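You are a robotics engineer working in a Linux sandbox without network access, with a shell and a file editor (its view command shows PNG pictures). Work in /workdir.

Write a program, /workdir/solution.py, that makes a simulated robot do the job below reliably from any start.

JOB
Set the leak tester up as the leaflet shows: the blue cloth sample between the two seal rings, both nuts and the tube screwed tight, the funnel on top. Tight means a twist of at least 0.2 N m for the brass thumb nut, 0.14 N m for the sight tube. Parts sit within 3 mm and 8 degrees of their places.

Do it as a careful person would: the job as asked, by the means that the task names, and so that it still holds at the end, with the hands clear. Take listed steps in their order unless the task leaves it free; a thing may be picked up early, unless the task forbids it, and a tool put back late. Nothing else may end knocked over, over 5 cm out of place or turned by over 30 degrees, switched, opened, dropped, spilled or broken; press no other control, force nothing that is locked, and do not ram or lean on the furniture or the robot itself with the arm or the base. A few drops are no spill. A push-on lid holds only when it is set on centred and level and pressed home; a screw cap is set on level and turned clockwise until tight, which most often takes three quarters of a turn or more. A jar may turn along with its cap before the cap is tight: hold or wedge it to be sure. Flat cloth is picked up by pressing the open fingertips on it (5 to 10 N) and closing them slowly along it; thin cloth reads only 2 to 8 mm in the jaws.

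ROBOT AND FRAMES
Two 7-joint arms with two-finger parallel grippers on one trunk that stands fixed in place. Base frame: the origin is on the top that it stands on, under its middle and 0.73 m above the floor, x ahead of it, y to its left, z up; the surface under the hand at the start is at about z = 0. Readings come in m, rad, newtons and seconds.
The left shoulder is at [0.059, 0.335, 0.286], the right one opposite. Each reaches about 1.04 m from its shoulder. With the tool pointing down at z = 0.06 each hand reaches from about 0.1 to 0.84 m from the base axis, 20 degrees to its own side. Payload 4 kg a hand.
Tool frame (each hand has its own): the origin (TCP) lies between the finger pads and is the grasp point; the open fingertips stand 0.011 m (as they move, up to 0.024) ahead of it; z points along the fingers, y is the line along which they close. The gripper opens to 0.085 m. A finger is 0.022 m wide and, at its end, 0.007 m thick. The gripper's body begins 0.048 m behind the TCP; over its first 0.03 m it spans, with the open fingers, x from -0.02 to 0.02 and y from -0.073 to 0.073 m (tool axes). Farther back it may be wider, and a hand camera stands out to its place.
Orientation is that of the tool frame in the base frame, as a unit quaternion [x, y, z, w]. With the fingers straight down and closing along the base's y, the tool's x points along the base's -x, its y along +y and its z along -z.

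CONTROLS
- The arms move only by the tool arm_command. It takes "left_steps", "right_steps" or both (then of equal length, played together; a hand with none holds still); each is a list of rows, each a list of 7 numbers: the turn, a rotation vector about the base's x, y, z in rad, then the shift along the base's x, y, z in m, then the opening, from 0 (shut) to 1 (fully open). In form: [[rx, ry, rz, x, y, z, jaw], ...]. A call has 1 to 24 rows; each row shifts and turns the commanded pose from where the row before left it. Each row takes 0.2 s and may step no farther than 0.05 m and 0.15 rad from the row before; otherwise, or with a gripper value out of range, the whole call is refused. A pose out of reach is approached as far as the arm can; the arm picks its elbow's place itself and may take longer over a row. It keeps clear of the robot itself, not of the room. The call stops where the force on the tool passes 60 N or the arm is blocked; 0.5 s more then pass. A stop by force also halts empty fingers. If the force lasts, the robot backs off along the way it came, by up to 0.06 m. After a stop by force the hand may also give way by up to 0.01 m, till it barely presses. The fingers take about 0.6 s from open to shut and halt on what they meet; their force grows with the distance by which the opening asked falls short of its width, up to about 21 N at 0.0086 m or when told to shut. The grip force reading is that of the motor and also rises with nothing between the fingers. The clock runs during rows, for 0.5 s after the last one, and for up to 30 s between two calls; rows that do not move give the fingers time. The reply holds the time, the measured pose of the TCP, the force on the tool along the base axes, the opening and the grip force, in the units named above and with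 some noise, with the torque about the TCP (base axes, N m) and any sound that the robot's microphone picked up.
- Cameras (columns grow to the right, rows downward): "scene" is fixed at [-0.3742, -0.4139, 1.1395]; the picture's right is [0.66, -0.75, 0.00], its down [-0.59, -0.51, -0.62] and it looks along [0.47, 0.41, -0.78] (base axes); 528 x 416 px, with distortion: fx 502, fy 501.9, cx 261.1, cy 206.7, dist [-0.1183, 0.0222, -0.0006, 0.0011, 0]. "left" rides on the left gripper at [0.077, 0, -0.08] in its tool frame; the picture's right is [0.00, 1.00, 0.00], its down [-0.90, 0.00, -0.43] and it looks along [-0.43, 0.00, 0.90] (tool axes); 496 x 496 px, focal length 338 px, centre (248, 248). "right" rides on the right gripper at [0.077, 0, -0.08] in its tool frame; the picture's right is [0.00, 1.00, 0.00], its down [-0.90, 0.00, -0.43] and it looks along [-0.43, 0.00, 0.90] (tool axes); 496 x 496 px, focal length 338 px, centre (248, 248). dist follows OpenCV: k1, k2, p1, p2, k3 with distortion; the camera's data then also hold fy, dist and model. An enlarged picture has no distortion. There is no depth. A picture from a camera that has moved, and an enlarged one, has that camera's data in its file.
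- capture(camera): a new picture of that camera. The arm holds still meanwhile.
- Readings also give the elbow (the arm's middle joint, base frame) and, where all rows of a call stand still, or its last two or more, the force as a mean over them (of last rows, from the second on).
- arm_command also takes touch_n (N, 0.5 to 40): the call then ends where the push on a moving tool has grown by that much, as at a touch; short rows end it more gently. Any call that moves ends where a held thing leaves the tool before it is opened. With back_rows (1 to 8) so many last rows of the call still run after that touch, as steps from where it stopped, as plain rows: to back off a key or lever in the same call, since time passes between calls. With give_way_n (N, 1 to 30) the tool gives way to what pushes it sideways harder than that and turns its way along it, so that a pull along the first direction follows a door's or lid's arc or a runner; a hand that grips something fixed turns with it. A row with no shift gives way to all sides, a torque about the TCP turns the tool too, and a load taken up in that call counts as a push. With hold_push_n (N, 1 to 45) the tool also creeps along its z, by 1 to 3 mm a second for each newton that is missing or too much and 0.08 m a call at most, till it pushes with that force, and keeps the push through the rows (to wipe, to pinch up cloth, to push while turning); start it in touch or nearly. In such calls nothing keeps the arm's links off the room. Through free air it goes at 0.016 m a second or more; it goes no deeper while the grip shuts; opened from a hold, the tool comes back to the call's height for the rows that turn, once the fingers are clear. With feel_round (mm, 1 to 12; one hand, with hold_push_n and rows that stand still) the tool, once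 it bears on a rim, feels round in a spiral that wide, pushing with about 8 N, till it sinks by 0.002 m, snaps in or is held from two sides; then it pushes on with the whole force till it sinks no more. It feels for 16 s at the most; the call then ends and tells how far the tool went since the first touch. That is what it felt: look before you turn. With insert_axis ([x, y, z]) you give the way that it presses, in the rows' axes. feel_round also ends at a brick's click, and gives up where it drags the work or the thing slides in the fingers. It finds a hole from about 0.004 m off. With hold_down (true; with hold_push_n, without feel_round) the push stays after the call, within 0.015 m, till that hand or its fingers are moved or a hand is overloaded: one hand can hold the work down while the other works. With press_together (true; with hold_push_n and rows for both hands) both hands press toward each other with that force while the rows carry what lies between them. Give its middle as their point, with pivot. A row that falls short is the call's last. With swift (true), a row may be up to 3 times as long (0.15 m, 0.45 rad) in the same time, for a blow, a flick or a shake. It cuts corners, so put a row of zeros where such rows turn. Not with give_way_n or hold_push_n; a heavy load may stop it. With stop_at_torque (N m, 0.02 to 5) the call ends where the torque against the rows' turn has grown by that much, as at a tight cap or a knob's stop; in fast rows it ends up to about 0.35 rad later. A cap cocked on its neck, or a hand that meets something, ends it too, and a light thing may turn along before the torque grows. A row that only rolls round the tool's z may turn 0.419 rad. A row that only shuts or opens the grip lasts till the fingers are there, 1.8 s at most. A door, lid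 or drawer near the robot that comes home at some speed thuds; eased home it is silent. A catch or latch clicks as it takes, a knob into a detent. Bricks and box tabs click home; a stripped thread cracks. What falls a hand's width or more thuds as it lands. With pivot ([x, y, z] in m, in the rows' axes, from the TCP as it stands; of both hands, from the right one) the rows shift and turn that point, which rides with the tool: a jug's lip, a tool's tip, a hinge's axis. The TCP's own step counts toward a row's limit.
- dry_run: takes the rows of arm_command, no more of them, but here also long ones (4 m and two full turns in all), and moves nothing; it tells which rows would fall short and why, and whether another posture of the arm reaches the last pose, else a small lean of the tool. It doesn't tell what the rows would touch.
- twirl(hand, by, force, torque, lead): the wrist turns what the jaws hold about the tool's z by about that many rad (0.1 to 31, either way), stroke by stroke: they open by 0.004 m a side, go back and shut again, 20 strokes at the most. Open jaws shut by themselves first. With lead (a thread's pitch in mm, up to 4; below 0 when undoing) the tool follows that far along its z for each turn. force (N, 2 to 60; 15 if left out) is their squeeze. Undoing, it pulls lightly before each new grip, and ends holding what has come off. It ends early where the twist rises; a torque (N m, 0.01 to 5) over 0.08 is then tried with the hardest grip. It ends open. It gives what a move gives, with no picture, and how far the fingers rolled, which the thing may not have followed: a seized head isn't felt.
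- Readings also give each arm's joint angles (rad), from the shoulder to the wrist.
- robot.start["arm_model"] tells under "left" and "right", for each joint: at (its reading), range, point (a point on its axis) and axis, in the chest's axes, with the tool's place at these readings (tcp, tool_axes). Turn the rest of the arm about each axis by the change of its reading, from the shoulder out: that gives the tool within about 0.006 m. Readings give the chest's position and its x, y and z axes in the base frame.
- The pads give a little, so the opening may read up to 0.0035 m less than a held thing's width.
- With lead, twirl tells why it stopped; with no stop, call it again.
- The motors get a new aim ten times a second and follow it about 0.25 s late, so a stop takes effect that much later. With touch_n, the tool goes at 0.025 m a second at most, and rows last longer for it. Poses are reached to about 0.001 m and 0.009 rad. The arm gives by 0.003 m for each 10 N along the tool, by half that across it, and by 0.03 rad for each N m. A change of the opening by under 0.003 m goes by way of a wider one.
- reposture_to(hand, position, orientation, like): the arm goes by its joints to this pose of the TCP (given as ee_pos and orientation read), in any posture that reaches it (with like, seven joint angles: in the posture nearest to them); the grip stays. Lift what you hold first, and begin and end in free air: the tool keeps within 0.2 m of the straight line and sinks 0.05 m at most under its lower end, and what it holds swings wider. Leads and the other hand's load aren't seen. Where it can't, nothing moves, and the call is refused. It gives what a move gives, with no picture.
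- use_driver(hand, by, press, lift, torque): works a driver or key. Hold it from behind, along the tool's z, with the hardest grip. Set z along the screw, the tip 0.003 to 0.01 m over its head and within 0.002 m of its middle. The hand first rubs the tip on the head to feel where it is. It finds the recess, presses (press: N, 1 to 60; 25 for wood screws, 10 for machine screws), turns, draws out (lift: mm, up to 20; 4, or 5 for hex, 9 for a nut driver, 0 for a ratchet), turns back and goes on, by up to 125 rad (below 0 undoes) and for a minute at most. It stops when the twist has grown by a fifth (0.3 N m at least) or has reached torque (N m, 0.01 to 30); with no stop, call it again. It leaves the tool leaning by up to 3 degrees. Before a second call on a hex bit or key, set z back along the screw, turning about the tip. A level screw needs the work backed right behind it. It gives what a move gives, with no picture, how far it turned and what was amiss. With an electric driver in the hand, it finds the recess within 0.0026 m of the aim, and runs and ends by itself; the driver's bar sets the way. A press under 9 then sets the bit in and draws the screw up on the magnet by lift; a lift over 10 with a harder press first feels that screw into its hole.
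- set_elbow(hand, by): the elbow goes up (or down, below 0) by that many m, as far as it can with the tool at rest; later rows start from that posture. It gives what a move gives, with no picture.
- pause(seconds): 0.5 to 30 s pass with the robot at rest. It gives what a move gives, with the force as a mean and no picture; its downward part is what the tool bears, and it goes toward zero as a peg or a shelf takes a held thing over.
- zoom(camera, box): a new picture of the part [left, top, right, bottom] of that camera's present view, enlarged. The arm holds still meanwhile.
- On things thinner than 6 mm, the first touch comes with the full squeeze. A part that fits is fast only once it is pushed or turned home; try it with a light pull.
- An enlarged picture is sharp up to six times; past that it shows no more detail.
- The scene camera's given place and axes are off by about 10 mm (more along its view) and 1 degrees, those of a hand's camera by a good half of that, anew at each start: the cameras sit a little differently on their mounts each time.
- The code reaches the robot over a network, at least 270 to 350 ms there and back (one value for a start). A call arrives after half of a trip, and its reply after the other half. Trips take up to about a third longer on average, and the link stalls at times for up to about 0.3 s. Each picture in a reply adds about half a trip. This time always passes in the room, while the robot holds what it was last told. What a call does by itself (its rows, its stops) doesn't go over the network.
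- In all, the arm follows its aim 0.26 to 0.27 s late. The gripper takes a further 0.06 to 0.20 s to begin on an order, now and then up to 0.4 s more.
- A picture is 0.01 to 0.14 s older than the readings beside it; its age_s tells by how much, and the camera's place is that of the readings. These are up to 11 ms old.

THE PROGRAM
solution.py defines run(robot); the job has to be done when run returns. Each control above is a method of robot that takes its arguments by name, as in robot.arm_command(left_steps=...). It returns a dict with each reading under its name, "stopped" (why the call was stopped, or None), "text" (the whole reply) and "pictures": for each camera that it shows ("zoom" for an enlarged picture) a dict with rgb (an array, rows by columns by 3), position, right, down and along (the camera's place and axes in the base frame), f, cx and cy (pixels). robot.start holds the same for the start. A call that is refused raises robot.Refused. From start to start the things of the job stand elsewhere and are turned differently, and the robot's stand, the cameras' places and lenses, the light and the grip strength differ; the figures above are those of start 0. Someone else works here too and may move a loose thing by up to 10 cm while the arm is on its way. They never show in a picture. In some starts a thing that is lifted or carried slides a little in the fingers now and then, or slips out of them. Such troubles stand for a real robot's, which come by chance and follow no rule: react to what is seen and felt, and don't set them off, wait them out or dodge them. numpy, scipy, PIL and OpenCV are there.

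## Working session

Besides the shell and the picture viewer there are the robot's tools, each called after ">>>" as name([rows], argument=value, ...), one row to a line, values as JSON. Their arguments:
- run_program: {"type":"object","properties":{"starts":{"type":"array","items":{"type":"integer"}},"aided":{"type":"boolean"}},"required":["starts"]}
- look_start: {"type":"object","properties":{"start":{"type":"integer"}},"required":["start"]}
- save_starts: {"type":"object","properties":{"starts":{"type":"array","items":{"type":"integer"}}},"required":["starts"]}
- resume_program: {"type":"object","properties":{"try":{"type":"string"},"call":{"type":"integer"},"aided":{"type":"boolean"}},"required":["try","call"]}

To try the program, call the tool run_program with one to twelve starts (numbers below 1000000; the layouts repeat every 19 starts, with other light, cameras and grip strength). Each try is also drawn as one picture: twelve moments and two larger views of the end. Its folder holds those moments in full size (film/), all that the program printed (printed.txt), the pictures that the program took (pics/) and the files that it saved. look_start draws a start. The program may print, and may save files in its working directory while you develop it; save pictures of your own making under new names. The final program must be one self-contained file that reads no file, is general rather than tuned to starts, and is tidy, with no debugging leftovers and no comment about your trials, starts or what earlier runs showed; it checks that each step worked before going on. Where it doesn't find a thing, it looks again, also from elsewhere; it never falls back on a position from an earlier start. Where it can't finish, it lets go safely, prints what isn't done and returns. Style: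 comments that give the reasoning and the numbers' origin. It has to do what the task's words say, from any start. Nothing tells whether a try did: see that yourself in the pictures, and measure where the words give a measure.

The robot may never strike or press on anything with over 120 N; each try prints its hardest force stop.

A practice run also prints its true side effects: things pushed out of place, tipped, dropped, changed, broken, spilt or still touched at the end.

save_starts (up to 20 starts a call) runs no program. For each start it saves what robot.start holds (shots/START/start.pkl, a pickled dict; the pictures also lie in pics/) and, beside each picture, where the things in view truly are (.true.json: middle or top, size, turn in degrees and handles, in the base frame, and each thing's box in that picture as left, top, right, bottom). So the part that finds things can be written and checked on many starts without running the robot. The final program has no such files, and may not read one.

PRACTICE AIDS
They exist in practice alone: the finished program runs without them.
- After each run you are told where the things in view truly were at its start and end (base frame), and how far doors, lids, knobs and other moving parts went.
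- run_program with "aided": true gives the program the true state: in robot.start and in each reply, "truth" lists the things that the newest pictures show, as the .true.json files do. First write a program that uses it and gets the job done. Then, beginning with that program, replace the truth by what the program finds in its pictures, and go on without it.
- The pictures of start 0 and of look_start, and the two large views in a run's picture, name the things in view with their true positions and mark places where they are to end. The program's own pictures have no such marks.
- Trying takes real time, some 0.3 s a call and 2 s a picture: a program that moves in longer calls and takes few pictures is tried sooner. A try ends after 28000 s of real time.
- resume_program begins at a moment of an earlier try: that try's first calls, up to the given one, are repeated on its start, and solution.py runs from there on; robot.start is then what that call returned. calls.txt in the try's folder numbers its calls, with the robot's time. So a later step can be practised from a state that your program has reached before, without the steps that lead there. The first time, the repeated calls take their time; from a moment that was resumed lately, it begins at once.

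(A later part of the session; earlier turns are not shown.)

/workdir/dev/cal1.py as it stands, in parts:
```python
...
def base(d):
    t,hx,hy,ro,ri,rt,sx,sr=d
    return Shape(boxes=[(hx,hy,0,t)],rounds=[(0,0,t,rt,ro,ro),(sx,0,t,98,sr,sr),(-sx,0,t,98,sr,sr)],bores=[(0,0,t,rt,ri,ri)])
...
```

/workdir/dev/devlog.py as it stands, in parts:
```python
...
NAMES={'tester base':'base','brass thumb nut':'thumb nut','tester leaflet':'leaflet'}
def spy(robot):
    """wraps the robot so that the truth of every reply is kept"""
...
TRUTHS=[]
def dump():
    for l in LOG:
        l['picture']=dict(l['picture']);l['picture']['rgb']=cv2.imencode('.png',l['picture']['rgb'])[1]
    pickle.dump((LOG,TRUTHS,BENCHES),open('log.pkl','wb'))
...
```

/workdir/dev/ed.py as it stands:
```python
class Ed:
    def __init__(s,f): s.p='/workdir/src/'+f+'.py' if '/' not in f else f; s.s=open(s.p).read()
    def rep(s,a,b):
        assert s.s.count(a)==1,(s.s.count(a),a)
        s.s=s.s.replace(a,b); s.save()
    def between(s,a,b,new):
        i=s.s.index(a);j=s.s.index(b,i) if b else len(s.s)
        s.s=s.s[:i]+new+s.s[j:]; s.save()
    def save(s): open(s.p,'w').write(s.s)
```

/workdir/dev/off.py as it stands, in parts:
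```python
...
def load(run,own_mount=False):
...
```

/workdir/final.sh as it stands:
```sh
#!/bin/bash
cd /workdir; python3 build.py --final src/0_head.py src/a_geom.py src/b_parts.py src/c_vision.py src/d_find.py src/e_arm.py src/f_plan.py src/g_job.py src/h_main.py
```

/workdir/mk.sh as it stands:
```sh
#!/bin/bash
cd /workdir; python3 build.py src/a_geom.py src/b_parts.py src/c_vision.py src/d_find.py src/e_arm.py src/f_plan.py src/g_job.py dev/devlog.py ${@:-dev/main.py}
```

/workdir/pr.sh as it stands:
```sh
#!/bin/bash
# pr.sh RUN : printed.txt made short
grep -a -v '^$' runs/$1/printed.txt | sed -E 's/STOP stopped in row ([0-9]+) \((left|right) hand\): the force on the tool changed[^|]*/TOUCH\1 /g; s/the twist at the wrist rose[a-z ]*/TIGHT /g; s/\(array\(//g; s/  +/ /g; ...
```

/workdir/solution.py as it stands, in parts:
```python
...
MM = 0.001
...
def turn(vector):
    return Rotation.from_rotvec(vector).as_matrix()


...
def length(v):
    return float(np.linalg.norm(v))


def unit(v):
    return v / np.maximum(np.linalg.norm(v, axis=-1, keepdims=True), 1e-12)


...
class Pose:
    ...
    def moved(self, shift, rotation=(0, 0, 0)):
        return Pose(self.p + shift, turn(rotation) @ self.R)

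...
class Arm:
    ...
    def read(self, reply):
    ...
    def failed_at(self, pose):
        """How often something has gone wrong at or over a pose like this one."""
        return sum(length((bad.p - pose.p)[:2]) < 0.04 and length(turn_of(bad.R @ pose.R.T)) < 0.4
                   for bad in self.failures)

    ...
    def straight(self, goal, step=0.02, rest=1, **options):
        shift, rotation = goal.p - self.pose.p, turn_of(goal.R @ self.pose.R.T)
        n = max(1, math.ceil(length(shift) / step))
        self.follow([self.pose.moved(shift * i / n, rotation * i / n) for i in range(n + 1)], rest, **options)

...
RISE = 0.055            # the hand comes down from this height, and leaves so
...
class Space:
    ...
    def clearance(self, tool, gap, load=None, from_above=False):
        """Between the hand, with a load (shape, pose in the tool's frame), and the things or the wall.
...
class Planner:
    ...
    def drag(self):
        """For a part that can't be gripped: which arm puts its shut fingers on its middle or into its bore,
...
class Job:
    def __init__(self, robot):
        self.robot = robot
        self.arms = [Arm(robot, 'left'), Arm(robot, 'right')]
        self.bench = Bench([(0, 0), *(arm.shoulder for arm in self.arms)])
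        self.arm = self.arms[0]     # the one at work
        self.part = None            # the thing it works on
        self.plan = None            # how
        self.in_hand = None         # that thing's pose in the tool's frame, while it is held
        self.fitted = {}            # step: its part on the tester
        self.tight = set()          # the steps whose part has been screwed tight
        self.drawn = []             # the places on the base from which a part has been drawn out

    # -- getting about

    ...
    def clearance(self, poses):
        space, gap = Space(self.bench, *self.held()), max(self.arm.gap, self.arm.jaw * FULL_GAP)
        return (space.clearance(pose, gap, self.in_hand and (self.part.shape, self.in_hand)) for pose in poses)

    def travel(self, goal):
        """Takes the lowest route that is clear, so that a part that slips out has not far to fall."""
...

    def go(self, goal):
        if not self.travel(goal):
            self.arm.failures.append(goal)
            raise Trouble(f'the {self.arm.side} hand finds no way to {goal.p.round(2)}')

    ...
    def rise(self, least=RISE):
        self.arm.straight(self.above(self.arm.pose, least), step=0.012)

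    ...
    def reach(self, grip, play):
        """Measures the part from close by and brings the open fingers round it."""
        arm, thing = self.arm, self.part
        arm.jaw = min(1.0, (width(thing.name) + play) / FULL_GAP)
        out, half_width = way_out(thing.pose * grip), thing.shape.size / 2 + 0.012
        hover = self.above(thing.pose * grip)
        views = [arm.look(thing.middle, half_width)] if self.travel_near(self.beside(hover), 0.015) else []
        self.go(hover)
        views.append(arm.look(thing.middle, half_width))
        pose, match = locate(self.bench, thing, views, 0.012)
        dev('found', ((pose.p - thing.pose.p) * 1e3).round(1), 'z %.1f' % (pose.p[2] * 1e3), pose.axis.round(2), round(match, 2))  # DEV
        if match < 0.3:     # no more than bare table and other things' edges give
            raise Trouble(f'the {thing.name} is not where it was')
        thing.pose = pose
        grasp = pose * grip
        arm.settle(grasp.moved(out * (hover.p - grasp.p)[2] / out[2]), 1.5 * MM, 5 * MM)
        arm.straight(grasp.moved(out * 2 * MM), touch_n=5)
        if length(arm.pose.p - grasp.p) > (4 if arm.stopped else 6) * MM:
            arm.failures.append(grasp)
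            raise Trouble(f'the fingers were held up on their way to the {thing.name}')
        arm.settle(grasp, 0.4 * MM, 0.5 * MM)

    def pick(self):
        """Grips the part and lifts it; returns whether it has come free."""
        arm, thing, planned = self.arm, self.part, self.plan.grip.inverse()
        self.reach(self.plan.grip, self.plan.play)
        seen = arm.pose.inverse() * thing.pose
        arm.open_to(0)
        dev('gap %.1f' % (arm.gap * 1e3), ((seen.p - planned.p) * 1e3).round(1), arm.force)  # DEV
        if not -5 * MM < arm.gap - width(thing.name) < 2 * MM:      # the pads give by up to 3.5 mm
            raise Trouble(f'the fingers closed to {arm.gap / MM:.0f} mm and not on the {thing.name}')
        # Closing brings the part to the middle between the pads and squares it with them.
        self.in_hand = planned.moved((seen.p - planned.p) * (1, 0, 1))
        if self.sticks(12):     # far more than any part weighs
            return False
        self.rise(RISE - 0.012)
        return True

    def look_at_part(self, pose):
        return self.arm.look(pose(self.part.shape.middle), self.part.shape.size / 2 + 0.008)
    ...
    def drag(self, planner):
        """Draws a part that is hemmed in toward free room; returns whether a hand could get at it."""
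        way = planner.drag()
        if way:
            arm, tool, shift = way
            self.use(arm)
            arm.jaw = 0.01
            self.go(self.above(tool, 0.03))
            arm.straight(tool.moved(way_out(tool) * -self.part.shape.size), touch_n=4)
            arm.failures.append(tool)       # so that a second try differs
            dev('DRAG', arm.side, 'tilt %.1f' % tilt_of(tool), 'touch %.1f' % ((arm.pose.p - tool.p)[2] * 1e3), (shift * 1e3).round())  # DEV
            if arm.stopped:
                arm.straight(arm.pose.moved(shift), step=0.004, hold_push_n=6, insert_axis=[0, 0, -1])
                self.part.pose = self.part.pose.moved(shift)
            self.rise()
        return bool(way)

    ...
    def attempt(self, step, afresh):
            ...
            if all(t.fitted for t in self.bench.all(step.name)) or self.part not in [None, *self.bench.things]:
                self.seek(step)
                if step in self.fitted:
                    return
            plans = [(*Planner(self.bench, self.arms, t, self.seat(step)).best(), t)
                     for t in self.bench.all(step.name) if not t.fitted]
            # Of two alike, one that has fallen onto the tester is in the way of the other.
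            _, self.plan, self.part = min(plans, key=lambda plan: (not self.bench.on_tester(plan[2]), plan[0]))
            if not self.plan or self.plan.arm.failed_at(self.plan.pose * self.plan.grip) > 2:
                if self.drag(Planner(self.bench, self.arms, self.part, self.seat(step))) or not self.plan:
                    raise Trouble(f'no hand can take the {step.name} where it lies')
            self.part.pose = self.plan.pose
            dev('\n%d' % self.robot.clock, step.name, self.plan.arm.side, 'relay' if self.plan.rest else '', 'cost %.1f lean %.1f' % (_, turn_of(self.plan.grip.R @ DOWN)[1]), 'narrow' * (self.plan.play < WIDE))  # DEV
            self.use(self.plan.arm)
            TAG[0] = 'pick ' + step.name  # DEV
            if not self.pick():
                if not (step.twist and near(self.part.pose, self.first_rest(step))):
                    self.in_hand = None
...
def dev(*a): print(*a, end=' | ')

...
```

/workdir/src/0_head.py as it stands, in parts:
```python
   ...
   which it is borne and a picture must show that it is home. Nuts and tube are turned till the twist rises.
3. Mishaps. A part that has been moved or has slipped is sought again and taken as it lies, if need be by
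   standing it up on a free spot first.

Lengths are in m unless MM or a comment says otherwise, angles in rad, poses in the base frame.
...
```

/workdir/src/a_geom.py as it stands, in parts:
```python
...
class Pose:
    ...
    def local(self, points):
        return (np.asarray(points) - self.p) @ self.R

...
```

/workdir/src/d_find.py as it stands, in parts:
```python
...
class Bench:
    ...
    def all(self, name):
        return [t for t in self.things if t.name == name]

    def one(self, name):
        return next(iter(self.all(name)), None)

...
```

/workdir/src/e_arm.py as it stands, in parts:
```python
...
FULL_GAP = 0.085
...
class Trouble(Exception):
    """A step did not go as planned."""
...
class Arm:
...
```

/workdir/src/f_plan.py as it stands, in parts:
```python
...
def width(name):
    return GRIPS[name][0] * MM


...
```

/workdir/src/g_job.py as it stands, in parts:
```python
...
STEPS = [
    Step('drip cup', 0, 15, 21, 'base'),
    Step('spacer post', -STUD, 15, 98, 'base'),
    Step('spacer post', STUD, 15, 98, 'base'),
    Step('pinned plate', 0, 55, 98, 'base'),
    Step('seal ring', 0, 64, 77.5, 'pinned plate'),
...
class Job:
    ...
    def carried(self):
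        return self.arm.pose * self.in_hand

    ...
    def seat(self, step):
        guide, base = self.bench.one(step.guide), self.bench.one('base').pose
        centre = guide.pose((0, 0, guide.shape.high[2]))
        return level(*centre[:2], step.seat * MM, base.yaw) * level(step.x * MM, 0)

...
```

```bash
cd /workdir && ls runs/025_start12/film; ./pr.sh 024_start10 | tail -16 | cut -c1-700; ./pr.sh 023_start141 | grep -a -B1 -A1 "no way" | cut -c1-500;  ./pr.sh 022_start135 | grep -a -B1 -A1 "no way" | cut -c1-500
```

```text
00_0s.png
01_69s.png
02_119s.png
03_244s.png
04_377s.png
05_649s.png
06_805s.png
07_1142s.png
08_1408s.png
09_1931s.png
10_2256s.png
11_2552s.png
2142 sight tube right relay cost 9.2 lean 0.8 narrow | DRY (row 14: the arm would meet the robot's body; short by 0.005 m and 0.035 rad| DRY (row 14: the arm would meet the robot's body; short by 0.01 m and 0.07 rad| DRY (row 16: the arm would meet the robot's body; short by 0.01 m and 0.0 rad| DRY (row 16: the arm would meet the robot's body; short by 0.01 m and 0.0 rad| DRY (row 16: the arm would meet the robot's body; short by 0.01 m and 0.0 rad| DRY (row 17: the arm would meet the robot's body; short by 0.01 m and 0.0 rad| DRY (row 4: the arm would meet the robot's body; short by 0.02 m and 0.0 rad| DRY (row 4: the arm would meet the robot's body; short by 0.021 m and 0.0 rad| DRY (row 5
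examined [0.207 0.262 0.015] [0.207 0.262 0.015] [-0.97 0.24 0.] 1.06 | TRUE sight tube@([2, 147, 15], 90) | 
2218 sight tube right relay cost 9.2 lean 0.8 narrow | DRY (row 14: the arm would meet the robot's body; short by 0.004 m and 0.035 rad| DRY (row 14: the arm would meet the robot's body; short by 0.009 m and 0.07 rad| DRY (row 16: the arm would meet the robot's body; short by 0.011 m and 0.0 rad| DRY (row 16: the arm would meet the robot's body; short by 0.017 m and 0.0 rad| DRY (row 17: the arm would meet the robot's body; short by 0.01 m and 0.0 rad| DRY (row 17: the arm would meet the robot's body; short by 0.01 m and 0.0 rad| DRY (row 4: the arm would meet the robot's body; short by 0.02 m and 0.0 rad| DRY (row 4: the arm would meet the robot's body; short by 0.02 m and 0.0 rad| DRY (row
examined [0.207 0.262 0.015] [0.207 0.262 0.015] [-0.97 0.24 0.] 1.04 | TRUE sight tube@([2, 147, 15], 90) | 
2293 sight tube right relay cost 9.2 lean 0.8 narrow | DRY (row 14: the arm would meet the robot's body; short by 0.004 m and 0.035 rad| DRY (row 14: the arm would meet the robot's body; short by 0.01 m and 0.07 rad| DRY (row 16: joint 6, 7 at its end (1 is at the shoulder); short by 0.01 m and 0.0 rad| DRY (row 16: joint 6, 7 at its end (1 is at the shoulder); short by 0.01 m and 0.0 rad| DRY (row 17: the arm would meet the robot's body; short by 0.011 m and 0.0 rad| DRY (row 17: the arm would meet the robot's body; short by 0.015 m and 0.0 rad| DRY (row 4: the arm would meet the robot's body; short by 0.02 m and 0.0 rad| DRY (row 4: the arm would meet the robot's body; short by 0.021 m and
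examined [0.207 0.262 0.015] [0.207 0.262 0.015] [-0.97 0.24 0.] 0.98 | TRUE sight tube@([2, 147, 15], 90) | 
2369 sight tube right relay cost 9.2 lean 0.8 narrow | DRY (row 14: the arm would meet the robot's body; short by 0.003 m and 0.035 rad| DRY (row 14: the arm would meet the robot's body; short by 0.009 m and 0.07 rad| DRY (row 16: joint 6, 7 at its end (1 is at the shoulder); short by 0.01 m and 0.0 rad| DRY (row 16: the arm would meet the robot's body; short by 0.013 m and 0.0 rad| DRY (row 17: the arm would meet the robot's body; short by 0.02 m and 0.0 rad| DRY (row 17: the arm would meet the robot's body; short by 0.011 m and 0.0 rad| DRY (row 4: the arm would meet the robot's body; short by 0.02 m and 0.0 rad| DRY (row 4: the arm would meet the robot's body; short by 0.021 m and 0.0 rad
examined [0.207 0.262 0.015] [0.207 0.262 0.015] [-0.97 0.24 0.] 1.06 | TRUE sight tube@([2, 147, 15], 90) | 
2444 sight tube right relay cost 9.2 lean 0.8 narrow | DRY (row 14: the arm would meet the robot's body; short by 0.009 m and 0.087 rad| DRY (row 14: the arm would meet the robot's body; short by 0.011 m and 0.07 rad| DRY (row 16: the arm would meet the robot's body; short by 0.012 m and 0.0 rad| DRY (row 16: the arm would meet the robot's body; short by 0.012 m and 0.0 rad| DRY (row 17: the arm would meet the robot's body; short by 0.016 m and 0.0 rad| DRY (row 17: the arm would meet the robot's body; short by 0.019 m and 0.0 rad| DRY (row 4: the arm would meet the robot's body; short by 0.019 m and 0.0 rad| DRY (row 4: the arm would meet the robot's body; short by 0.019 m and 0.0 rad| DRY 
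examined [0.207 0.262 0.015] [0.207 0.262 0.015] [-0.97 0.24 0.] 1.05 | TRUE sight tube@([2, 147, 15], 90) | 
2516 sight tube right relay cost 9.2 lean 0.8 narrow | DRY (row 14: the arm would meet the robot's body; short by 0.003 m and 0.035 rad| DRY (row 14: the arm would meet the robot's body; short by 0.012 m and 0.087 rad| DRY (row 16: the arm would meet the robot's body; short by 0.015 m and 0.0 rad| DRY (row 16: the arm would meet the robot's body; short by 0.014 m and 0.0 rad| DRY (row 17: the arm would meet the robot's body; short by 0.019 m and 0.0 rad| DRY (row 17: the arm would meet the robot's body; short by 0.014 m and 0.0 rad| DRY (row 3: the arm would meet the robot's body; short by 0.009 m and 0.0 rad| DRY (row 4: the arm would meet the robot's body; short by 0.026 m and 0.0 rad| DRY
examined [0.207 0.262 0.015] [0.207 0.262 0.015] [-0.97 0.24 0.] 1.04 | TRUE sight tube@([2, 147, 15], 90) | 
2591 sight tube right relay cost 9.2 lean 0.8 narrow | DRY (row 14: the arm would meet the robot's body; short by 0.009 m and 0.087 rad| DRY (row 14: the arm would meet the robot's body; short by 0.011 m and 0.07 rad| DRY (row 16: the arm would meet the robot's body; short by 0.013 m and 0.0 rad| DRY (row 16: the arm would meet the robot's body; short by 0.019 m and 0.0 rad| DRY (row 17: the arm would meet the robot's body; short by 0.014 m and 0.0 rad| DRY (row 17: the arm would meet the robot's body; short by 0.018 m and 0.0 rad| DRY (row 4: the arm would meet the robot's body; short by 0.019 m and 0.0 rad| DRY (row 4: the arm would meet the robot's body; short by 0.018 m and 0.0 rad| DRY 
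Stopped: the sight tube has failed 17 times
Not done: fit the sight tube, fit the funnel, tighten the sight tube
 fitted 8 tight 0 650 fingers are empty; socket plate@([434, 130, 11], 180); 846 sight tube is not where it was; sight tube@([-95, 98, 15], 90); 925 right hand finds no way to [0.19 0.18 0.16]; 977 SLIP; sight tube@([238, 86, 15], 90); 1289 SLIP; sight tube@([196, 416, 15], 90); 1533 right hand finds no way to [-0.05 0.48 0.08]; sight tube@([196, 416, 15], 90); 1823 SLIP; sight tube@([2, 147, 15], 90); 1884 right hand finds no way to [0.23 0.22 0.08]; sight tube@([2, 147, 15], 90); 1952 right hand finds no way to [0.23 0.22 0.08]; sight tube@([2, 147, 15], 90); 2025 right hand finds no way to [0.23 0.22 0.08]; sight tube@([2, 147, 15], 90); 2098 right hand finds no way to [0.23 0.22 0.08]; s
drip cup: the fingers are empty
spacer post: the right hand finds no way to [0.18 0.18 0.09]
spacer post: the right hand finds no way to [0.2 0.2 0.09]
spacer post: the right hand finds no way to [0.2 0.2 0.09]
spacer post: the right hand finds no way to [0.18 0.18 0.09]
spacer post: the right hand finds no way to [0.2 0.23 0.09]
The leak tester is set up.
spacer post: the right hand finds no way to [0.18 0.25 0.08]
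spacer post: the right hand finds no way to [0.1 0.08 0.08]
spacer post: the right hand finds no way to [0.1 0.18 0.08]
spacer post: the right hand finds no way to [0.12 0.05 0.08]
The leak tester is set up.
```

View /workdir/runs/025_start12/film.png

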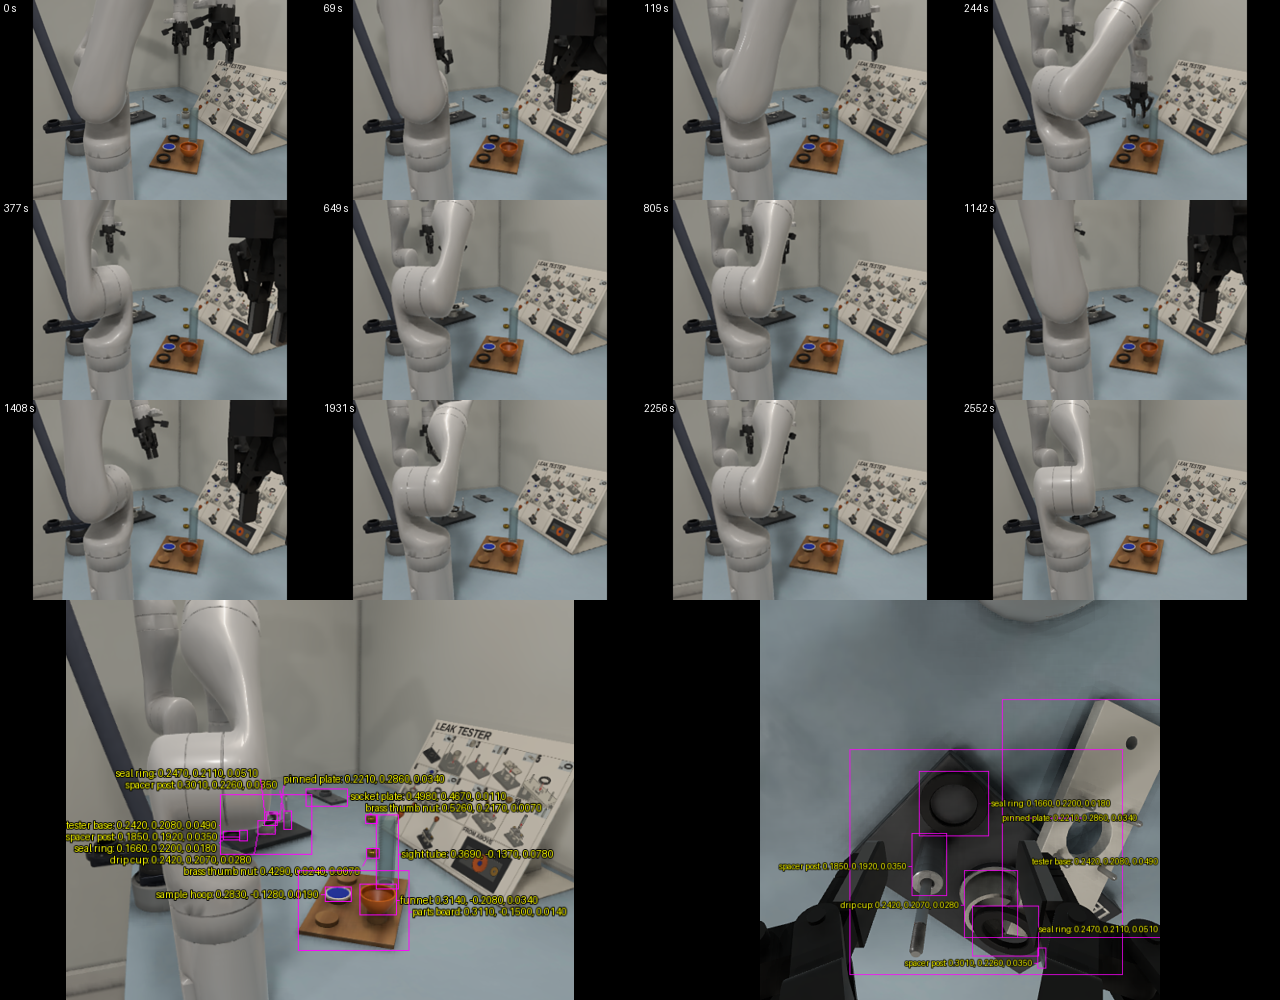

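```bash
cd /workdir && python3 - <<'E'
exec(open('dev/ed.py').read())
e=Ed('g_job')
e.rep('''        self.drawn = []             # the places on the base from which a part has been drawn out
''','''        self.drawn = []             # the places on the base from which a part has been drawn out
        self.misses = 0             # how often in a row the fingers have gone down for the part in vain
''')
e.rep('''    def go(self, goal):
        if not self.travel(goal):
''','''    def draw_back(self):
        """Beside the other arm the hand has no room to turn. Draws it toward its own shoulder if that is clear."""
        arm, other = self.arm, self.arms[self.arm is self.arms[0]]
        poses = [arm.pose.moved(unit((arm.shoulder - arm.pose.p) * (1, 1, 0)) * 0.01 * i) for i in range(7)]
        now, *then = self.clearance(poses)
        if length((arm.pose.p - other.shoulder)[:2]) > 0.25 or min(then) < min(now - 2 * MM, 0.01):
            return False
        dev('BACK', round(now * 1e3), round(min(then) * 1e3))  # DEV
        arm.straight(poses[-1], touch_n=5)
        return not arm.stopped

    def go(self, goal):
        if not (self.travel(goal) or self.draw_back() and self.travel(goal)):
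''')
e.rep('''        thing.pose = pose
        grasp = pose * grip
''','''        thing.pose, grasp = pose, pose * grip
        self.misses += 1
''')
e.rep('''        self.rise(RISE - 0.012)
        return True
''','''        self.rise(RISE - 0.012)
        self.misses = 0
        return True
''')
e.rep('''        way = planner.drag()
''','''        way, self.misses = planner.drag(), 0
''')
e.rep('''            if not self.plan or self.plan.arm.failed_at(self.plan.pose * self.plan.grip) > 2:
''','''            if not self.plan or max(self.misses, self.plan.arm.failed_at(self.plan.pose * self.plan.grip)) > 2:
''')
e.rep('''            self.part = None
            for arm in self.arms:
''','''            self.part, self.misses = None, 0
            for arm in self.arms:
''')
e=Ed('0_head')
e.rep('''3. Mishaps. A part that has been moved or has slipped is sought again and taken as it lies, if need be by
   standing it up on a free spot first.
''','''3. Mishaps. A part that has been moved or has slipped is sought again and taken as it lies. If need be it
   is first drawn out into the open with a fingertip, or stood up on a free spot.
''')
E
./final.sh && python3 -c "import solution" && awk 'length>120' solution.py | wc -l; grep -n -E "TAG|BENCHES|dev\(|\.dev|NOTES|LOG|DEV|truth|open\(" solution.py; wc -l solution.py; python3 -m pyflakes solution.py 2>&1 | head; cat build.py
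```

```text
0
2061 solution.py
python3.13: No module named pyflakes
import sys,re
files=sys.argv[1:]
final='--final' in files
files=[f for f in files if f!='--final']
txt=''.join(open(f).read() for f in files)
if final: txt=''.join(l for l in txt.splitlines(True) if not l.rstrip().endswith('# DEV'))
open('solution.py','w').write(txt)
compile(txt,'solution.py','exec')
```

```bash
cd /workdir && cp solution.py old/cand_026.py && python3 - <<'E'
import pickle
for s in range(19):
    try:
        d=pickle.load(open(f'shots/{s}/start.pkl','rb'));print(s,(round(d['left_ee_pos'][2],3),round(d['right_ee_pos'][2],3)),end='; ')
    except Exception as e: print(s,e)
E
cat dev/devlog.py; for r in runs/02[0-3]_*; do grep -a -o -E "(SLIP|[a-z ]+: the fingers are empty)" $r/printed.txt | tr '\n' ','; done; grep -a -h -B1 "left the tool" runs/02[0]_*/printed.txt runs/01[34]_*/printed.txt | grep -a -o -E "(gap|hold|tester|press)[^|]*\| STOP stopped in row [0-9]+ \([a-z ]+\): the held" | cut -c1-150
```

```text
0 (0.348, 0.323); 1 (0.324, 0.304); 2 (0.368, 0.383); 3 (0.337, 0.33); 4 (0.364, 0.339); 5 (0.308, 0.285); 6 (0.3, 0.301); 7 (0.341, 0.367); 8 (0.292, 0.344); 9 (0.351, 0.283); 10 (0.383, 0.275); 11 (0.322, 0.354); 12 (0.299, 0.318); 13 (0.37, 0.352); 14 (0.384, 0.325); 15 (0.275, 0.339); 16 (0.298, 0.342); 17 (0.321, 0.293); 18 (0.366, 0.369); 

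import pickle, traceback
LOG=[];TAG=[''];BENCHES=[]
TRUE={}
NAMES={'tester base':'base','brass thumb nut':'thumb nut','tester leaflet':'leaflet'}
def spy(robot):
    """wraps the robot so that the truth of every reply is kept"""
    class Spy:
        start=robot.start;Refused=robot.Refused;calls=0;clock=0
        def __getattr__(s,n):
            def call(**k):
                r=getattr(robot,n)(**k);Spy.calls+=1;Spy.clock=r.get('clock',Spy.clock)
                if 'truth' in r and r['pictures']: TRUTHS.append((len(LOG),r['truth']))
                return r
            return call
    TRUTHS.append((0,robot.start.get('truth',[])))
    return Spy()
TRUTHS=[]
def dump():
    for l in LOG:
        l['picture']=dict(l['picture']);l['picture']['rgb']=cv2.imencode('.png',l['picture']['rgb'])[1]
    pickle.dump((LOG,TRUTHS,BENCHES),open('log.pkl','wb'))
def dev(*a): print(*a, end=' | ')
 pinned plate: the fingers are empty, socket plate: the fingers are empty, seal ring: the fingers are empty, thumb nut: the fingers are empty, spacer post: the fingers are empty, funnel: the fingers are empty, seal ring: the fingers are empty, seal ring: the fingers are empty, seal ring: the fingers are empty, socket plate: the fingers are empty, thumb nut: the fingers are empty, thumb nut: the fingers are empty,funnel: the fingers are empty,seal ring: the fingers are empty,pinned plate: the fingers are empty,funnel: the fingers are empty,drip cup: the fingers are empty,gap 56.1 [ 0.3 -0.2  0.3] [-0.7 -0.5 -0.1] | STOP stopped in row 9 (right hand): the held
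gap 55.7 [-0.2  0.3 -0.2] [ 0.3 -0.2  0.1] | STOP stopped in row 15 (left hand): the held
gap 18.1 [ 0.2 -0.   0.2] [0.1 0.5 0.9] | STOP stopped in row 10 (right hand): the held
gap 55.0 [ 0.4 -0.3 -0.5] [-0.2 -0.4  1. ] | STOP stopped in row 15 (right hand): the held
gap 43.3 [-0.3  0.1  0.4] [-0.2  0.6  0. ] | STOP stopped in row 7 (left hand): the held
gap 43.4 [0.1 0.3 0.1] [-0.6 -0.2  0.3] | STOP stopped in row 7 (right hand): the held
tester [-0.2 -0. ] -0.001 0.81 | STOP stopped in row 5 (left hand): the held
tester [-0.3 -0.3] 0.004 0.65 | STOP stopped in row 6 (left hand): the held
gap 26.3 [ 0.2 -0.  -0.4] [-0.6 -0.6 -0.1] | STOP stopped in row 9 (left hand): the held
hold [ 0.2 -0.5  0.3] 0.01 0.73 slid [ 0.3 -0.5  0.6] 0.0 0.73 | STOP stopped in row 23 (right hand): the held
gap 17.8 [ 0.4 -0.3  0. ] [0.2 0.6 0. ] | STOP stopped in row 11 (right hand): the held
tester [ 0.  -0.4] -0.004 0.7 | STOP stopped in row 7 (right hand): the held
```

```bash
cd /workdir && cat > dev/m_s3.py <<'E'

NOTES=[]
class Enough(Exception): pass
def run(robot):
    robot=spy(robot)
    np.set_printoptions(suppress=True,linewidth=200,legacy='1.25')
    job=Job(robot)
    seed=int(abs(robot.start['pictures']['left']['rgb'].astype(int).sum()))%100000
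    rng=np.random.default_rng(seed+SALT)
    key=np.array([a.pose.p[2] for a in job.arms])
    quota,steps=MODES[min(MODES,key=lambda k:length(key-k))]
    alone=len(steps)==1
    new=[STEPS[i]._replace(guide='base') if alone else STEPS[i] for i in steps]
    quota={s:quota.get(i,0) for i,s in zip(steps,new)};STEPS[:]=new
    play,fit,attempt=Arm.play,Job.fit,Job.attempt
    S=dict(on=False,step=None,report=None)
    def slipping(arm,rows,**k):
        if job.in_hand and arm.jaw==0 and S['on'] and not k:
            pose=arm.pose;seat=job.seat(S['step']).p
            for n,r in enumerate(rows):
                pose=pose.moved(np.array(r[3:6]),r[:3])
                if length(((pose*job.in_hand).p-seat)[:2])<S['on']:
                    S['on']=False;w=(width(job.part.name)+.012)/FULL_GAP
                    rows=rows[:n]+[r[:6]+[w] for r in rows[n:n+2]]+[[0.]*6+[w]]*3+[[0.]*6+[0.]]*3
                    cut=max(0,n-16)
                    if cut: play(arm,rows[:cut])
                    arm.jaw=1.0;play(arm,rows[cut:]);arm.jaw=0.0
                    quota[S['step']]-=1
                    dev('\nSLIP',job.part.name,(job.bench.one('base').pose.local(job.carried().p)*1e3).round())
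                    S['report']=job.part.name,len(TRUTHS),[t.middle for t in job.bench.all(job.part.name) if t is not job.part]
                    raise Trouble('SLIP')
        play(arm,rows,**k)
    def fitting(job,planner,step):
        S['step']=step
        if alone and not quota[step]: raise Enough
        far=length((job.carried().p-job.seat(step).p)[:2])
        S['on']=quota[step]>0 and rng.uniform(min(.09,far*.7),far+.01)
        try: fit(job,planner,step)
        finally: S['on']=False
    def report():
        if S['report']:
            name,k,known=S['report'];base=job.bench.one('base').pose
            c=[t for _,ts in TRUTHS[k:] for t in ts if NAMES.get(t['name'],t['name'])==name and all(length(o-t['centre'])>.004 for o in known)]
            o='%s@%s'%(name,c and ((base.local(c[0]['centre'])*1e3).round().astype(int).tolist(),c[0].get('tilt')))
            dev('TRUE',o);NOTES.append(o);S['report']=None
    seek=Job.seek
    def seeking(job,step):
        if not S['report']: S['report']=step.name,len(TRUTHS),[t.middle for t in job.bench.all(step.name)]
        try: seek(job,step)
        finally: report()
    def hooked(job,step,afresh):
        if robot.clock>LIMIT: raise Enough
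        attempt(job,step,afresh)
    Arm.play,Job.attempt,Job.fit,Job.seek=slipping,hooked,fitting,seeking
    try: job.run()
    except Enough: NOTES.append('enough')
    except BaseException: NOTES.append(traceback.format_exc()[-400:]); print(traceback.format_exc())
    print('\n'+' '*2400+'fitted',len(job.fitted),'; '.join(NOTES))
    dump()
SALT=0;LIMIT=1800
MODES={(0.337,0.33):({11:7},[11]),(0.341,0.367):({11:7},[11]),(0.322,0.354):({10:6},[10]),(0.298,0.342):({8:8},[8]),
 (0.292,0.344):({0:4,3:3},[0,1,2,3]),(0.368,0.383):({4:3,5:4,6:3},[0,1,2,3,4,5,6])}
E
./mk.sh dev/m_s3.py && python3 -c "import solution"
```

```text
(no output)
```

>>> run_program(starts=[2,3,7,8,11,16], aided=true)

```text
start 2: the program ran to its end; ended at 1870 s after 950 calls; force stops 0; side effects: none; picture: runs/026_start2/film.png
truly, at the start (base frame, m): tester base middle [0.258, 0.151, 0.049], turned 46.0 degrees; drip cup middle [0.425, 0.483, 0.013], turned 86.0 degrees; spacer post middle [0.148, 0.306, 0.02], turned -164.0 degrees; spacer post middle [0.41, 0.125, 0.02], turned -141.0 degrees; pinned plate middle [0.324, 0.361, 0.011], turned 90.0 degrees; seal ring middle [0.16, -0.059, 0.019], turned -60.0 degrees; seal ring middle [0.23, -0.18, 0.019], turned -60.0 degrees; sample hoop middle [0.195, -0.119, 0.019], turned -60.0 degrees; socket plate middle [0.553, 0.551, 0.011], turned -142.0 degrees; funnel middle [0.282, -0.122, 0.034], turned -60.0 degrees; brass thumb nut middle [0.42, 0.242, 0.007], turned -9.0 degrees; brass thumb nut middle [0.428, 0.384, 0.007], turned -46.0 degrees; sight tube middle [0.215, -0.029, 0.078], turned 139.0 degrees; tester leaflet middle [0.569, 0.18, 0.133], turned -90.0 degrees; parts board middle [0.227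, -0.101, 0.014], turned -60.0 degrees
truly, at the end (base frame, m): tester base middle [0.258, 0.151, 0.049], turned 46.0 degrees; pinned plate middle [0.258, 0.151, 0.066], turned 46.0 degrees; seal ring middle [0.259, 0.151, 0.077], turned -64.0 degrees; seal ring middle [0.259, 0.152, 0.067], turned -14.0 degrees; sample hoop middle [0.258, 0.15, 0.072], turned -51.0 degrees; socket plate middle [0.553, 0.551, 0.011], turned -142.0 degrees; funnel middle [0.283, -0.122, 0.034], turned -60.0 degrees; brass thumb nut middle [0.42, 0.242, 0.007], turned -9.0 degrees; brass thumb nut middle [0.428, 0.384, 0.007], turned -46.0 degrees; sight tube middle [0.215, -0.029, 0.078], turned 139.0 degrees
                                                                                                                                                                                                                                                                                                                                                                                                                                                                                                                                                                                                                                                                                                                                                                                                                                                                                                                                                                                                                                                                                                                                                                                                                                                                                                                                                                                                                                                                                                                                                                                                                                                                                                                                                         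                                                                                                                                                                                                                                                                                                                                                                                  fitted 7 537 SLIP; seal ring@([-247, -221, 17], 162); 638 SLIP; seal ring@([-159, -201, 59], 180); 714 SLIP; seal ring@([-25, -118, 3], 180); 852 SLIP; sample hoop@([-90, -136, 3], 0); 921 SLIP; sample hoop@([-57, -100, 3], 0); 990 SLIP; sample hoop@([-23, -111, 3], 0); 1062 SLIP; sample hoop@([-14, -112, 3], 0); 1183 SLIP; seal ring@([-87, -50, 15], 36); 1686 SLIP; seal ring@([-11, -125, 3], 0); 1757 SLIP; seal ring@([-12, -134, 3], 0)

start 3: the program ran to its end; ended at 1169 s after 536 calls; force stops 0; side effects: lt funnel is still touched; picture: runs/026_start3/film.png
truly, at the start (base frame, m): tester base middle [0.255, 0.097, 0.049], turned -82.0 degrees; spacer post middle [0.11, 0.121, 0.02], turned -135.0 degrees; spacer post middle [0.355, 0.254, 0.02], turned 114.0 degrees; pinned plate middle [0.106, 0.518, 0.011], turned 36.0 degrees; seal ring middle [0.178, -0.139, 0.019], turned -60.0 degrees; seal ring middle [0.247, -0.261, 0.019], turned -60.0 degrees; sample hoop middle [0.212, -0.2, 0.019], turned -60.0 degrees; socket plate middle [0.434, 0.483, 0.011], turned 176.0 degrees; funnel middle [0.299, -0.202, 0.034], turned -60.0 degrees; brass thumb nut middle [0.347, 0.303, 0.007], turned -62.0 degrees; brass thumb nut middle [0.376, 0.358, 0.007], turned 83.0 degrees; sight tube middle [0.218, -0.084, 0.078], turned 169.0 degrees; tester leaflet middle [0.516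, 0.042, 0.133], turned -87.0 degrees; parts board middle [0.244, -0.182, 0.014], turned -60.0 degrees
truly, at the end (base frame, m): tester base middle [0.255, 0.097, 0.049], turned -82.0 degrees; drip cup middle [0.21, 0.278, 0.013], turned -85.0 degrees; spacer post middle [0.11, 0.121, 0.02], turned -135.0 degrees; spacer post middle [0.355, 0.254, 0.02], turned 114.0 degrees; pinned plate middle [0.106, 0.518, 0.011], turned 36.0 degrees; seal ring middle [0.178, -0.139, 0.019], turned -60.0 degrees; seal ring middle [0.247, -0.261, 0.019], turned -60.0 degrees; sample hoop middle [0.212, -0.2, 0.019], turned -60.0 degrees; socket plate middle [0.434, 0.483, 0.011], turned 176.0 degrees; funnel middle [0.476, 0.374, 0.077], turned -16.0 degrees; brass thumb nut middle [0.347, 0.303, 0.007], turned -62.0 degrees; brass thumb nut middle [0.376, 0.358, 0.007], turned 83.0 degrees; sight tube middle [0.218, -0.084, 0.078], turned 169.0 degrees; tester leaflet middle [0.516, 0.042, 0.133], turned -87.0 degrees; parts board middle [0.244, -0.182, 0.014], turned -60.0 degrees
                                                                                                                                                                                                                                                                                                                                                                                                                                                                                                                                                                                                                                                                                                                                                                                                                                                                                                                                                                                                                                                                                                                                                                                                                                                                                                                                                         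                                                                                                                                                                                                                                                                                                                                                                                                                                                                                                                                                                                                                                                                                                                                                                                                                                                                                           fitted 0 196 SLIP; funnel@([-62, 77, 19], 63); 347 SLIP; funnel@([159, 138, 19], 62); 516 SLIP; funnel@([245, -243, 19], 62); 605 left hand finds no way to [0.26 0.1  0.3 ]; 664 SLIP; funnel@([179, -238, 19], 62); 793 SLIP; funnel@([-107, 144, 19], 62); 946 SLIP; funnel@([-61, 67, 22], 0); 1022 SLIP; funnel@([10, 76, 19], 63); enough

start 7: the program ran to its end; ended at 858 s after 437 calls; force stops 0; side effects: lt funnel is still touched; picture: runs/026_start7/film.png
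truly, at the start (base frame, m): tester base middle [0.304, 0.138, 0.049], turned 123.0 degrees; drip cup middle [0.675, 0.275, 0.013], turned -77.0 degrees; spacer post middle [0.608, 0.184, 0.02], turned 175.0 degrees; spacer post middle [0.544, 0.185, 0.02], turned -135.0 degrees; pinned plate middle [0.596, 0.397, 0.011], turned -147.0 degrees; seal ring middle [0.128, -0.036, 0.019], turned -132.0 degrees; seal ring middle [0.034, -0.14, 0.019], turned -132.0 degrees; sample hoop middle [0.081, -0.088, 0.019], turned -132.0 degrees; socket plate middle [0.319, 0.46, 0.011], turned -120.0 degrees; funnel middle [0.105, -0.171, 0.034], turned -132.0 degrees; brass thumb nut middle [0.5, 0.13, 0.007], turned -168.0 degrees; brass thumb nut middle [0.528, 0.264, 0.007], turned -133.0 degrees; sight tube middle [0.366, -0.084, 0.015], turned 136.0 degrees; tester leaflet middle [0.518, -0.084, 0.133], turned -134.0 degrees; parts board middle [0.108, -0.113, 0.014], turned -132.0 degrees
truly, at the end (base frame, m): tester base middle [0.304, 0.138, 0.049], turned 123.0 degrees; drip cup middle [0.675, 0.275, 0.013], turned -77.0 degrees; spacer post middle [0.608, 0.184, 0.02], turned 175.0 degrees; spacer post middle [0.544, 0.185, 0.02], turned -135.0 degrees; pinned plate middle [0.596, 0.397, 0.011], turned -147.0 degrees; seal ring middle [0.128, -0.036, 0.019], turned -132.0 degrees; seal ring middle [0.034, -0.14, 0.019], turned -132.0 degrees; sample hoop middle [0.081, -0.088, 0.019], turned -132.0 degrees; socket plate middle [0.319, 0.46, 0.011], turned -120.0 degrees; funnel middle [0.101, 0.175, 0.078], turned -13.0 degrees; brass thumb nut middle [0.5, 0.13, 0.007], turned -168.0 degrees; brass thumb nut middle [0.528, 0.264, 0.007], turned -133.0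 degrees; sight tube middle [0.366, -0.084, 0.015], turned 136.0 degrees; parts board middle [0.108, -0.113, 0.014], turned -132.0 degrees
                                                                                                                                                                                                                                                                                                                                                                                                                                                                                                                                                                                                                                                                                                                                                                                                                                                                                                                                                                                                                                                                                                                                                                                                                                                                                                                                                                                                                                                                                                                                                                                                                                                                                                                                                                                                                                                                                                                                                                                                                                                                                                                                                                                                                        fitted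 0 146 left hand finds no way to [ 0.1  -0.17  0.12]; funnel@([-150, 335, 34], 0); 223 SLIP; funnel@([-148, 327, 50], 0); 298 SLIP; funnel@([-47, 38, 34], 64); 384 SLIP; funnel@([68, -130, 19], 62); 506 SLIP; funnel@([62, 67, 22], 0); 577 SLIP; funnel@([148, 164, 19], 62); 654 SLIP; funnel@([120, 154, 19], 62); 743 SLIP; funnel@([75, 129, 19], 62); enough

start 8: the program ran to its end; ended at 993 s after 520 calls; force stops 0; side effects: none; picture: runs/026_start8/film.png
truly, at the start (base frame, m): tester base middle [0.227, 0.062, 0.049], turned 16.0 degrees; drip cup middle [0.137, 0.209, 0.013], turned 97.0 degrees; spacer post middle [0.051, 0.253, 0.02], turned 106.0 degrees; spacer post middle [0.373, 0.217, 0.02], turned 15.0 degrees; pinned plate middle [0.294, 0.332, 0.011], turned -81.0 degrees; seal ring middle [0.211, -0.149, 0.019], turned -103.0 degrees; seal ring middle [0.179, -0.285, 0.019], turned -103.0 degrees; sample hoop middle [0.195, -0.217, 0.019], turned -103.0 degrees; socket plate middle [0.439, 0.469, 0.011], turned -114.0 degrees; funnel middle [0.257, -0.278, 0.034], turned -103.0 degrees; brass thumb nut middle [0.383, 0.061, 0.007], turned -157.0 degrees; brass thumb nut middle [0.305, 0.188, 0.007], turned -114.0 degrees; sight tube middle [0.299, -0.151, 0.078], turned -97.0 degrees; tester leaflet middle [0.519, 0.03, 0.133], turned -90.0 degrees; parts board middle [0.231, -0.226, 0.014], turned -103.0 degrees
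truly, at the end (base frame, m): tester base middle [0.227, 0.062, 0.049], turned 16.0 degrees; drip cup middle [0.227, 0.062, 0.028], turned 81.0 degrees; spacer post middle [0.284, 0.079, 0.035], turned -46.0 degrees; pinned plate middle [0.227, 0.062, 0.066], turned -164.0 degrees; seal ring middle [0.211, -0.149, 0.019], turned -103.0 degrees; seal ring middle [0.179, -0.285, 0.019], turned -103.0 degrees; sample hoop middle [0.195, -0.217, 0.019], turned -103.0 degrees; socket plate middle [0.439, 0.469, 0.011], turned -114.0 degrees; funnel middle [0.257, -0.278, 0.034], turned -103.0 degrees; brass thumb nut middle [0.383, 0.061, 0.007], turned -157.0 degrees; brass thumb nut middle [0.303, 0.19, 0.007], turned -116.0 degrees; sight tube middle [0.299, -0.151, 0.078], turned -97.0 degrees; parts board middle [0.231, -0.226, 0.014], turned -103.0 degrees
                                                                                                                                                                                                                                                                                                                                                                                                                                                                                                                                                                                                                                                                                                                                                                                                                                                                                                                                                                                                                                                                                                                                                                                                                                                                                                                                                                                                                                                                                                                                                                                     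                                                                                                                                                                                                                                                                                                                                                                                                                                                                                                                                                                                                                                                                                                    fitted 4 189 SLIP; drip cup@([-32, 138, 13], 0); 257 SLIP; drip cup@([-24, 119, 13], 0); 320 SLIP; drip cup@([-14, 101, 13], 0); 390 SLIP; drip cup@([-22, 128, 13], 0); 691 SLIP; pinned plate@([116, 213, 11], 0); 793 SLIP; pinned plate@([102, 195, 11], 0); 866 SLIP; pinned plate@([29, 123, 11], 0)

start 11: the program ran to its end; ended at 885 s after 446 calls; force stops 0; side effects: lt tube is still touched; picture: runs/026_start11/film.png
truly, at the start (base frame, m): tester base middle [0.233, 0.093, 0.049], turned -98.0 degrees; spacer post middle [0.107, -0.019, 0.02], turned 70.0 degrees; pinned plate middle [0.185, 0.341, 0.011], turned -117.0 degrees; seal ring middle [0.207, -0.093, 0.019], turned -93.0 degrees; seal ring middle [0.201, -0.232, 0.019], turned -93.0 degrees; sample hoop middle [0.204, -0.162, 0.019], turned -93.0 degrees; socket plate middle [0.455, 0.396, 0.011], turned 148.0 degrees; funnel middle [0.276, -0.211, 0.034], turned -93.0 degrees; brass thumb nut middle [0.29, 0.28, 0.007], turned -58.0 degrees; brass thumb nut middle [0.323, 0.334, 0.007], turned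 -90.0 degrees; sight tube middle [0.28, -0.121, 0.078], turned -93.0 degrees; tester leaflet middle [0.47, 0.065, 0.133], turned -91.0 degrees; parts board middle [0.241, -0.164, 0.014], turned -93.0 degrees
truly, at the end (base frame, m): tester base middle [0.233, 0.093, 0.049], turned -98.0 degrees; drip cup middle [0.197, 0.506, 0.013], turned -3.0 degrees; spacer post middle [0.107, -0.019, 0.02], turned 70.0 degrees; spacer post middle [0.021, 0.092, 0.02], turned 140.0 degrees; pinned plate middle [0.185, 0.341, 0.011], turned -117.0 degrees; seal ring middle [0.207, -0.093, 0.019], turned -93.0 degrees; seal ring middle [0.201, -0.232, 0.019], turned -93.0 degrees; sample hoop middle [0.204, -0.162, 0.019], turned -93.0 degrees; socket plate middle [0.455, 0.396, 0.011], turned 148.0 degrees; funnel middle [0.276, -0.211, 0.034], turned -93.0 degrees; brass thumb nut middle [0.29, 0.28, 0.007], turned -58.0 degrees; sight tube middle [0.1, 0.077, 0.125], turned -128.0 degrees; parts board middle [0.241, -0.164, 0.014], turned -93.0 degrees; tester leaflet middle [0.47, 0.065, 0.133], turned -91.0 degrees
                                                                                                                                                                                                                                                                                                                                                                                                                                                                                                                                                                                                                                                                                                                                                                                                                                                                                                                                                                                                                                                                                                                                                                                                                                                                                                                  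                                                                                                                                                                                                                                                                                                                                                                                                                                                                                                                                                                                                                                                                                                                                                                                                      fitted 0 186 SLIP; sight tube@([-1, -42, 30], 90); 283 right hand finds no way to [0.09 0.19 0.08]; 341 SLIP; sight tube@([25, 167, 15], 90); 484 SLIP; sight tube@([36, 105, 70], 0); 558 SLIP; sight tube@([35, 103, 70], 0); 636 SLIP; sight tube@([29, 73, 70], 0); 720 SLIP; sight tube@([26, 157, 15], 90); 815 right hand finds no way to [0.11 0.14 0.16]; 829 right hand finds no way to [0.32 0.43 0.16]; 835 right hand finds no way to [0.11 0.19 0.16]; enough

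start 16: the program ran to its end; ended at 1127 s after 586 calls; force stops 0; side effects: lt nut0 is still touched; picture: runs/026_start16/film.png
truly, at the start (base frame, m): tester base middle [0.267, 0.135, 0.049], turned 156.0 degrees; drip cup middle [0.3, -0.075, 0.013], turned -129.0 degrees; spacer post middle [0.535, 0.317, 0.02], turned 33.0 degrees; spacer post middle [0.309, 0.252, 0.02], turned -177.0 degrees; pinned plate middle [0.297, 0.405, 0.011], turned 92.0 degrees; seal ring middle [0.344, -0.162, 0.019], turned -87.0 degrees; seal ring middle [0.351, -0.302, 0.019], turned -87.0 degrees; sample hoop middle [0.348, -0.232, 0.019], turned -87.0 degrees; socket plate middle [0.418, 0.366, 0.011], turned -91.0 degrees; funnel middle [0.424, -0.274, 0.034], turned -87.0 degrees; brass thumb nut middle [0.424, 0.22, 0.007], turned -86.0 degrees; brass thumb nut middle [0.479, 0.291, 0.007], turned 178.0 degrees; sight tube middle [0.424, -0.131, 0.078], turned 148.0 degrees; tester leaflet middle [0.619, 0.03, 0.133], turned -90.0 degrees; parts board middle [0.384, -0.23, 0.014], turned -87.0 degrees
truly, at the end (base frame, m): tester base middle [0.267, 0.135, 0.049], turned 156.0 degrees; drip cup middle [0.3, -0.075, 0.013], turned -129.0 degrees; spacer post middle [0.535, 0.317, 0.02], turned 33.0 degrees; spacer post middle [0.309, 0.252, 0.02], turned -177.0 degrees; pinned plate middle [0.297, 0.405, 0.011], turned 92.0 degrees; seal ring middle [0.344, -0.162, 0.019], turned -87.0 degrees; socket plate middle [0.418, 0.366, 0.011], turned -91.0 degrees; brass thumb nut middle [0.223, 0.0, 0.063], turned 71.0 degrees; brass thumb nut middle [0.346, -0.01, 0.007], turned 174.0 degrees; sight tube middle [0.424, -0.131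, 0.078], turned 148.0 degrees; parts board middle [0.384, -0.23, 0.014], turned -87.0 degrees; tester leaflet middle [0.619, 0.03, 0.133], turned -90.0 degrees
                                                                                                                                                                                                                                                                                                                                                                                                                                                                                                                                                                                                                                                                                                                                                                                                                                                                                                                                                                                                                                                                                                                                                                                                                                                                                                                                                                                                                                                                                                                                                                                                                                                                                                                                                                                                                                                                                                                                                                                                                                                                                                                                                                                                                                  fitted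 0 188 SLIP; thumb nut@([-107, -120, 7], 0); 276 SLIP; thumb nut@([-112, -119, 7], 0); 373 SLIP; thumb nut@([-106, -61, 14], 134); 470 SLIP; thumb nut@([-113, -103, 7], 0); 573 SLIP; thumb nut@([-232, -76, 13], 90); 785 SLIP; thumb nut@([-163, 104, 7], 0); 854 SLIP; thumb nut@([-131, 101, 7], 180); 1036 SLIP; thumb nut@([-15, 141, 7], 0); enough
```

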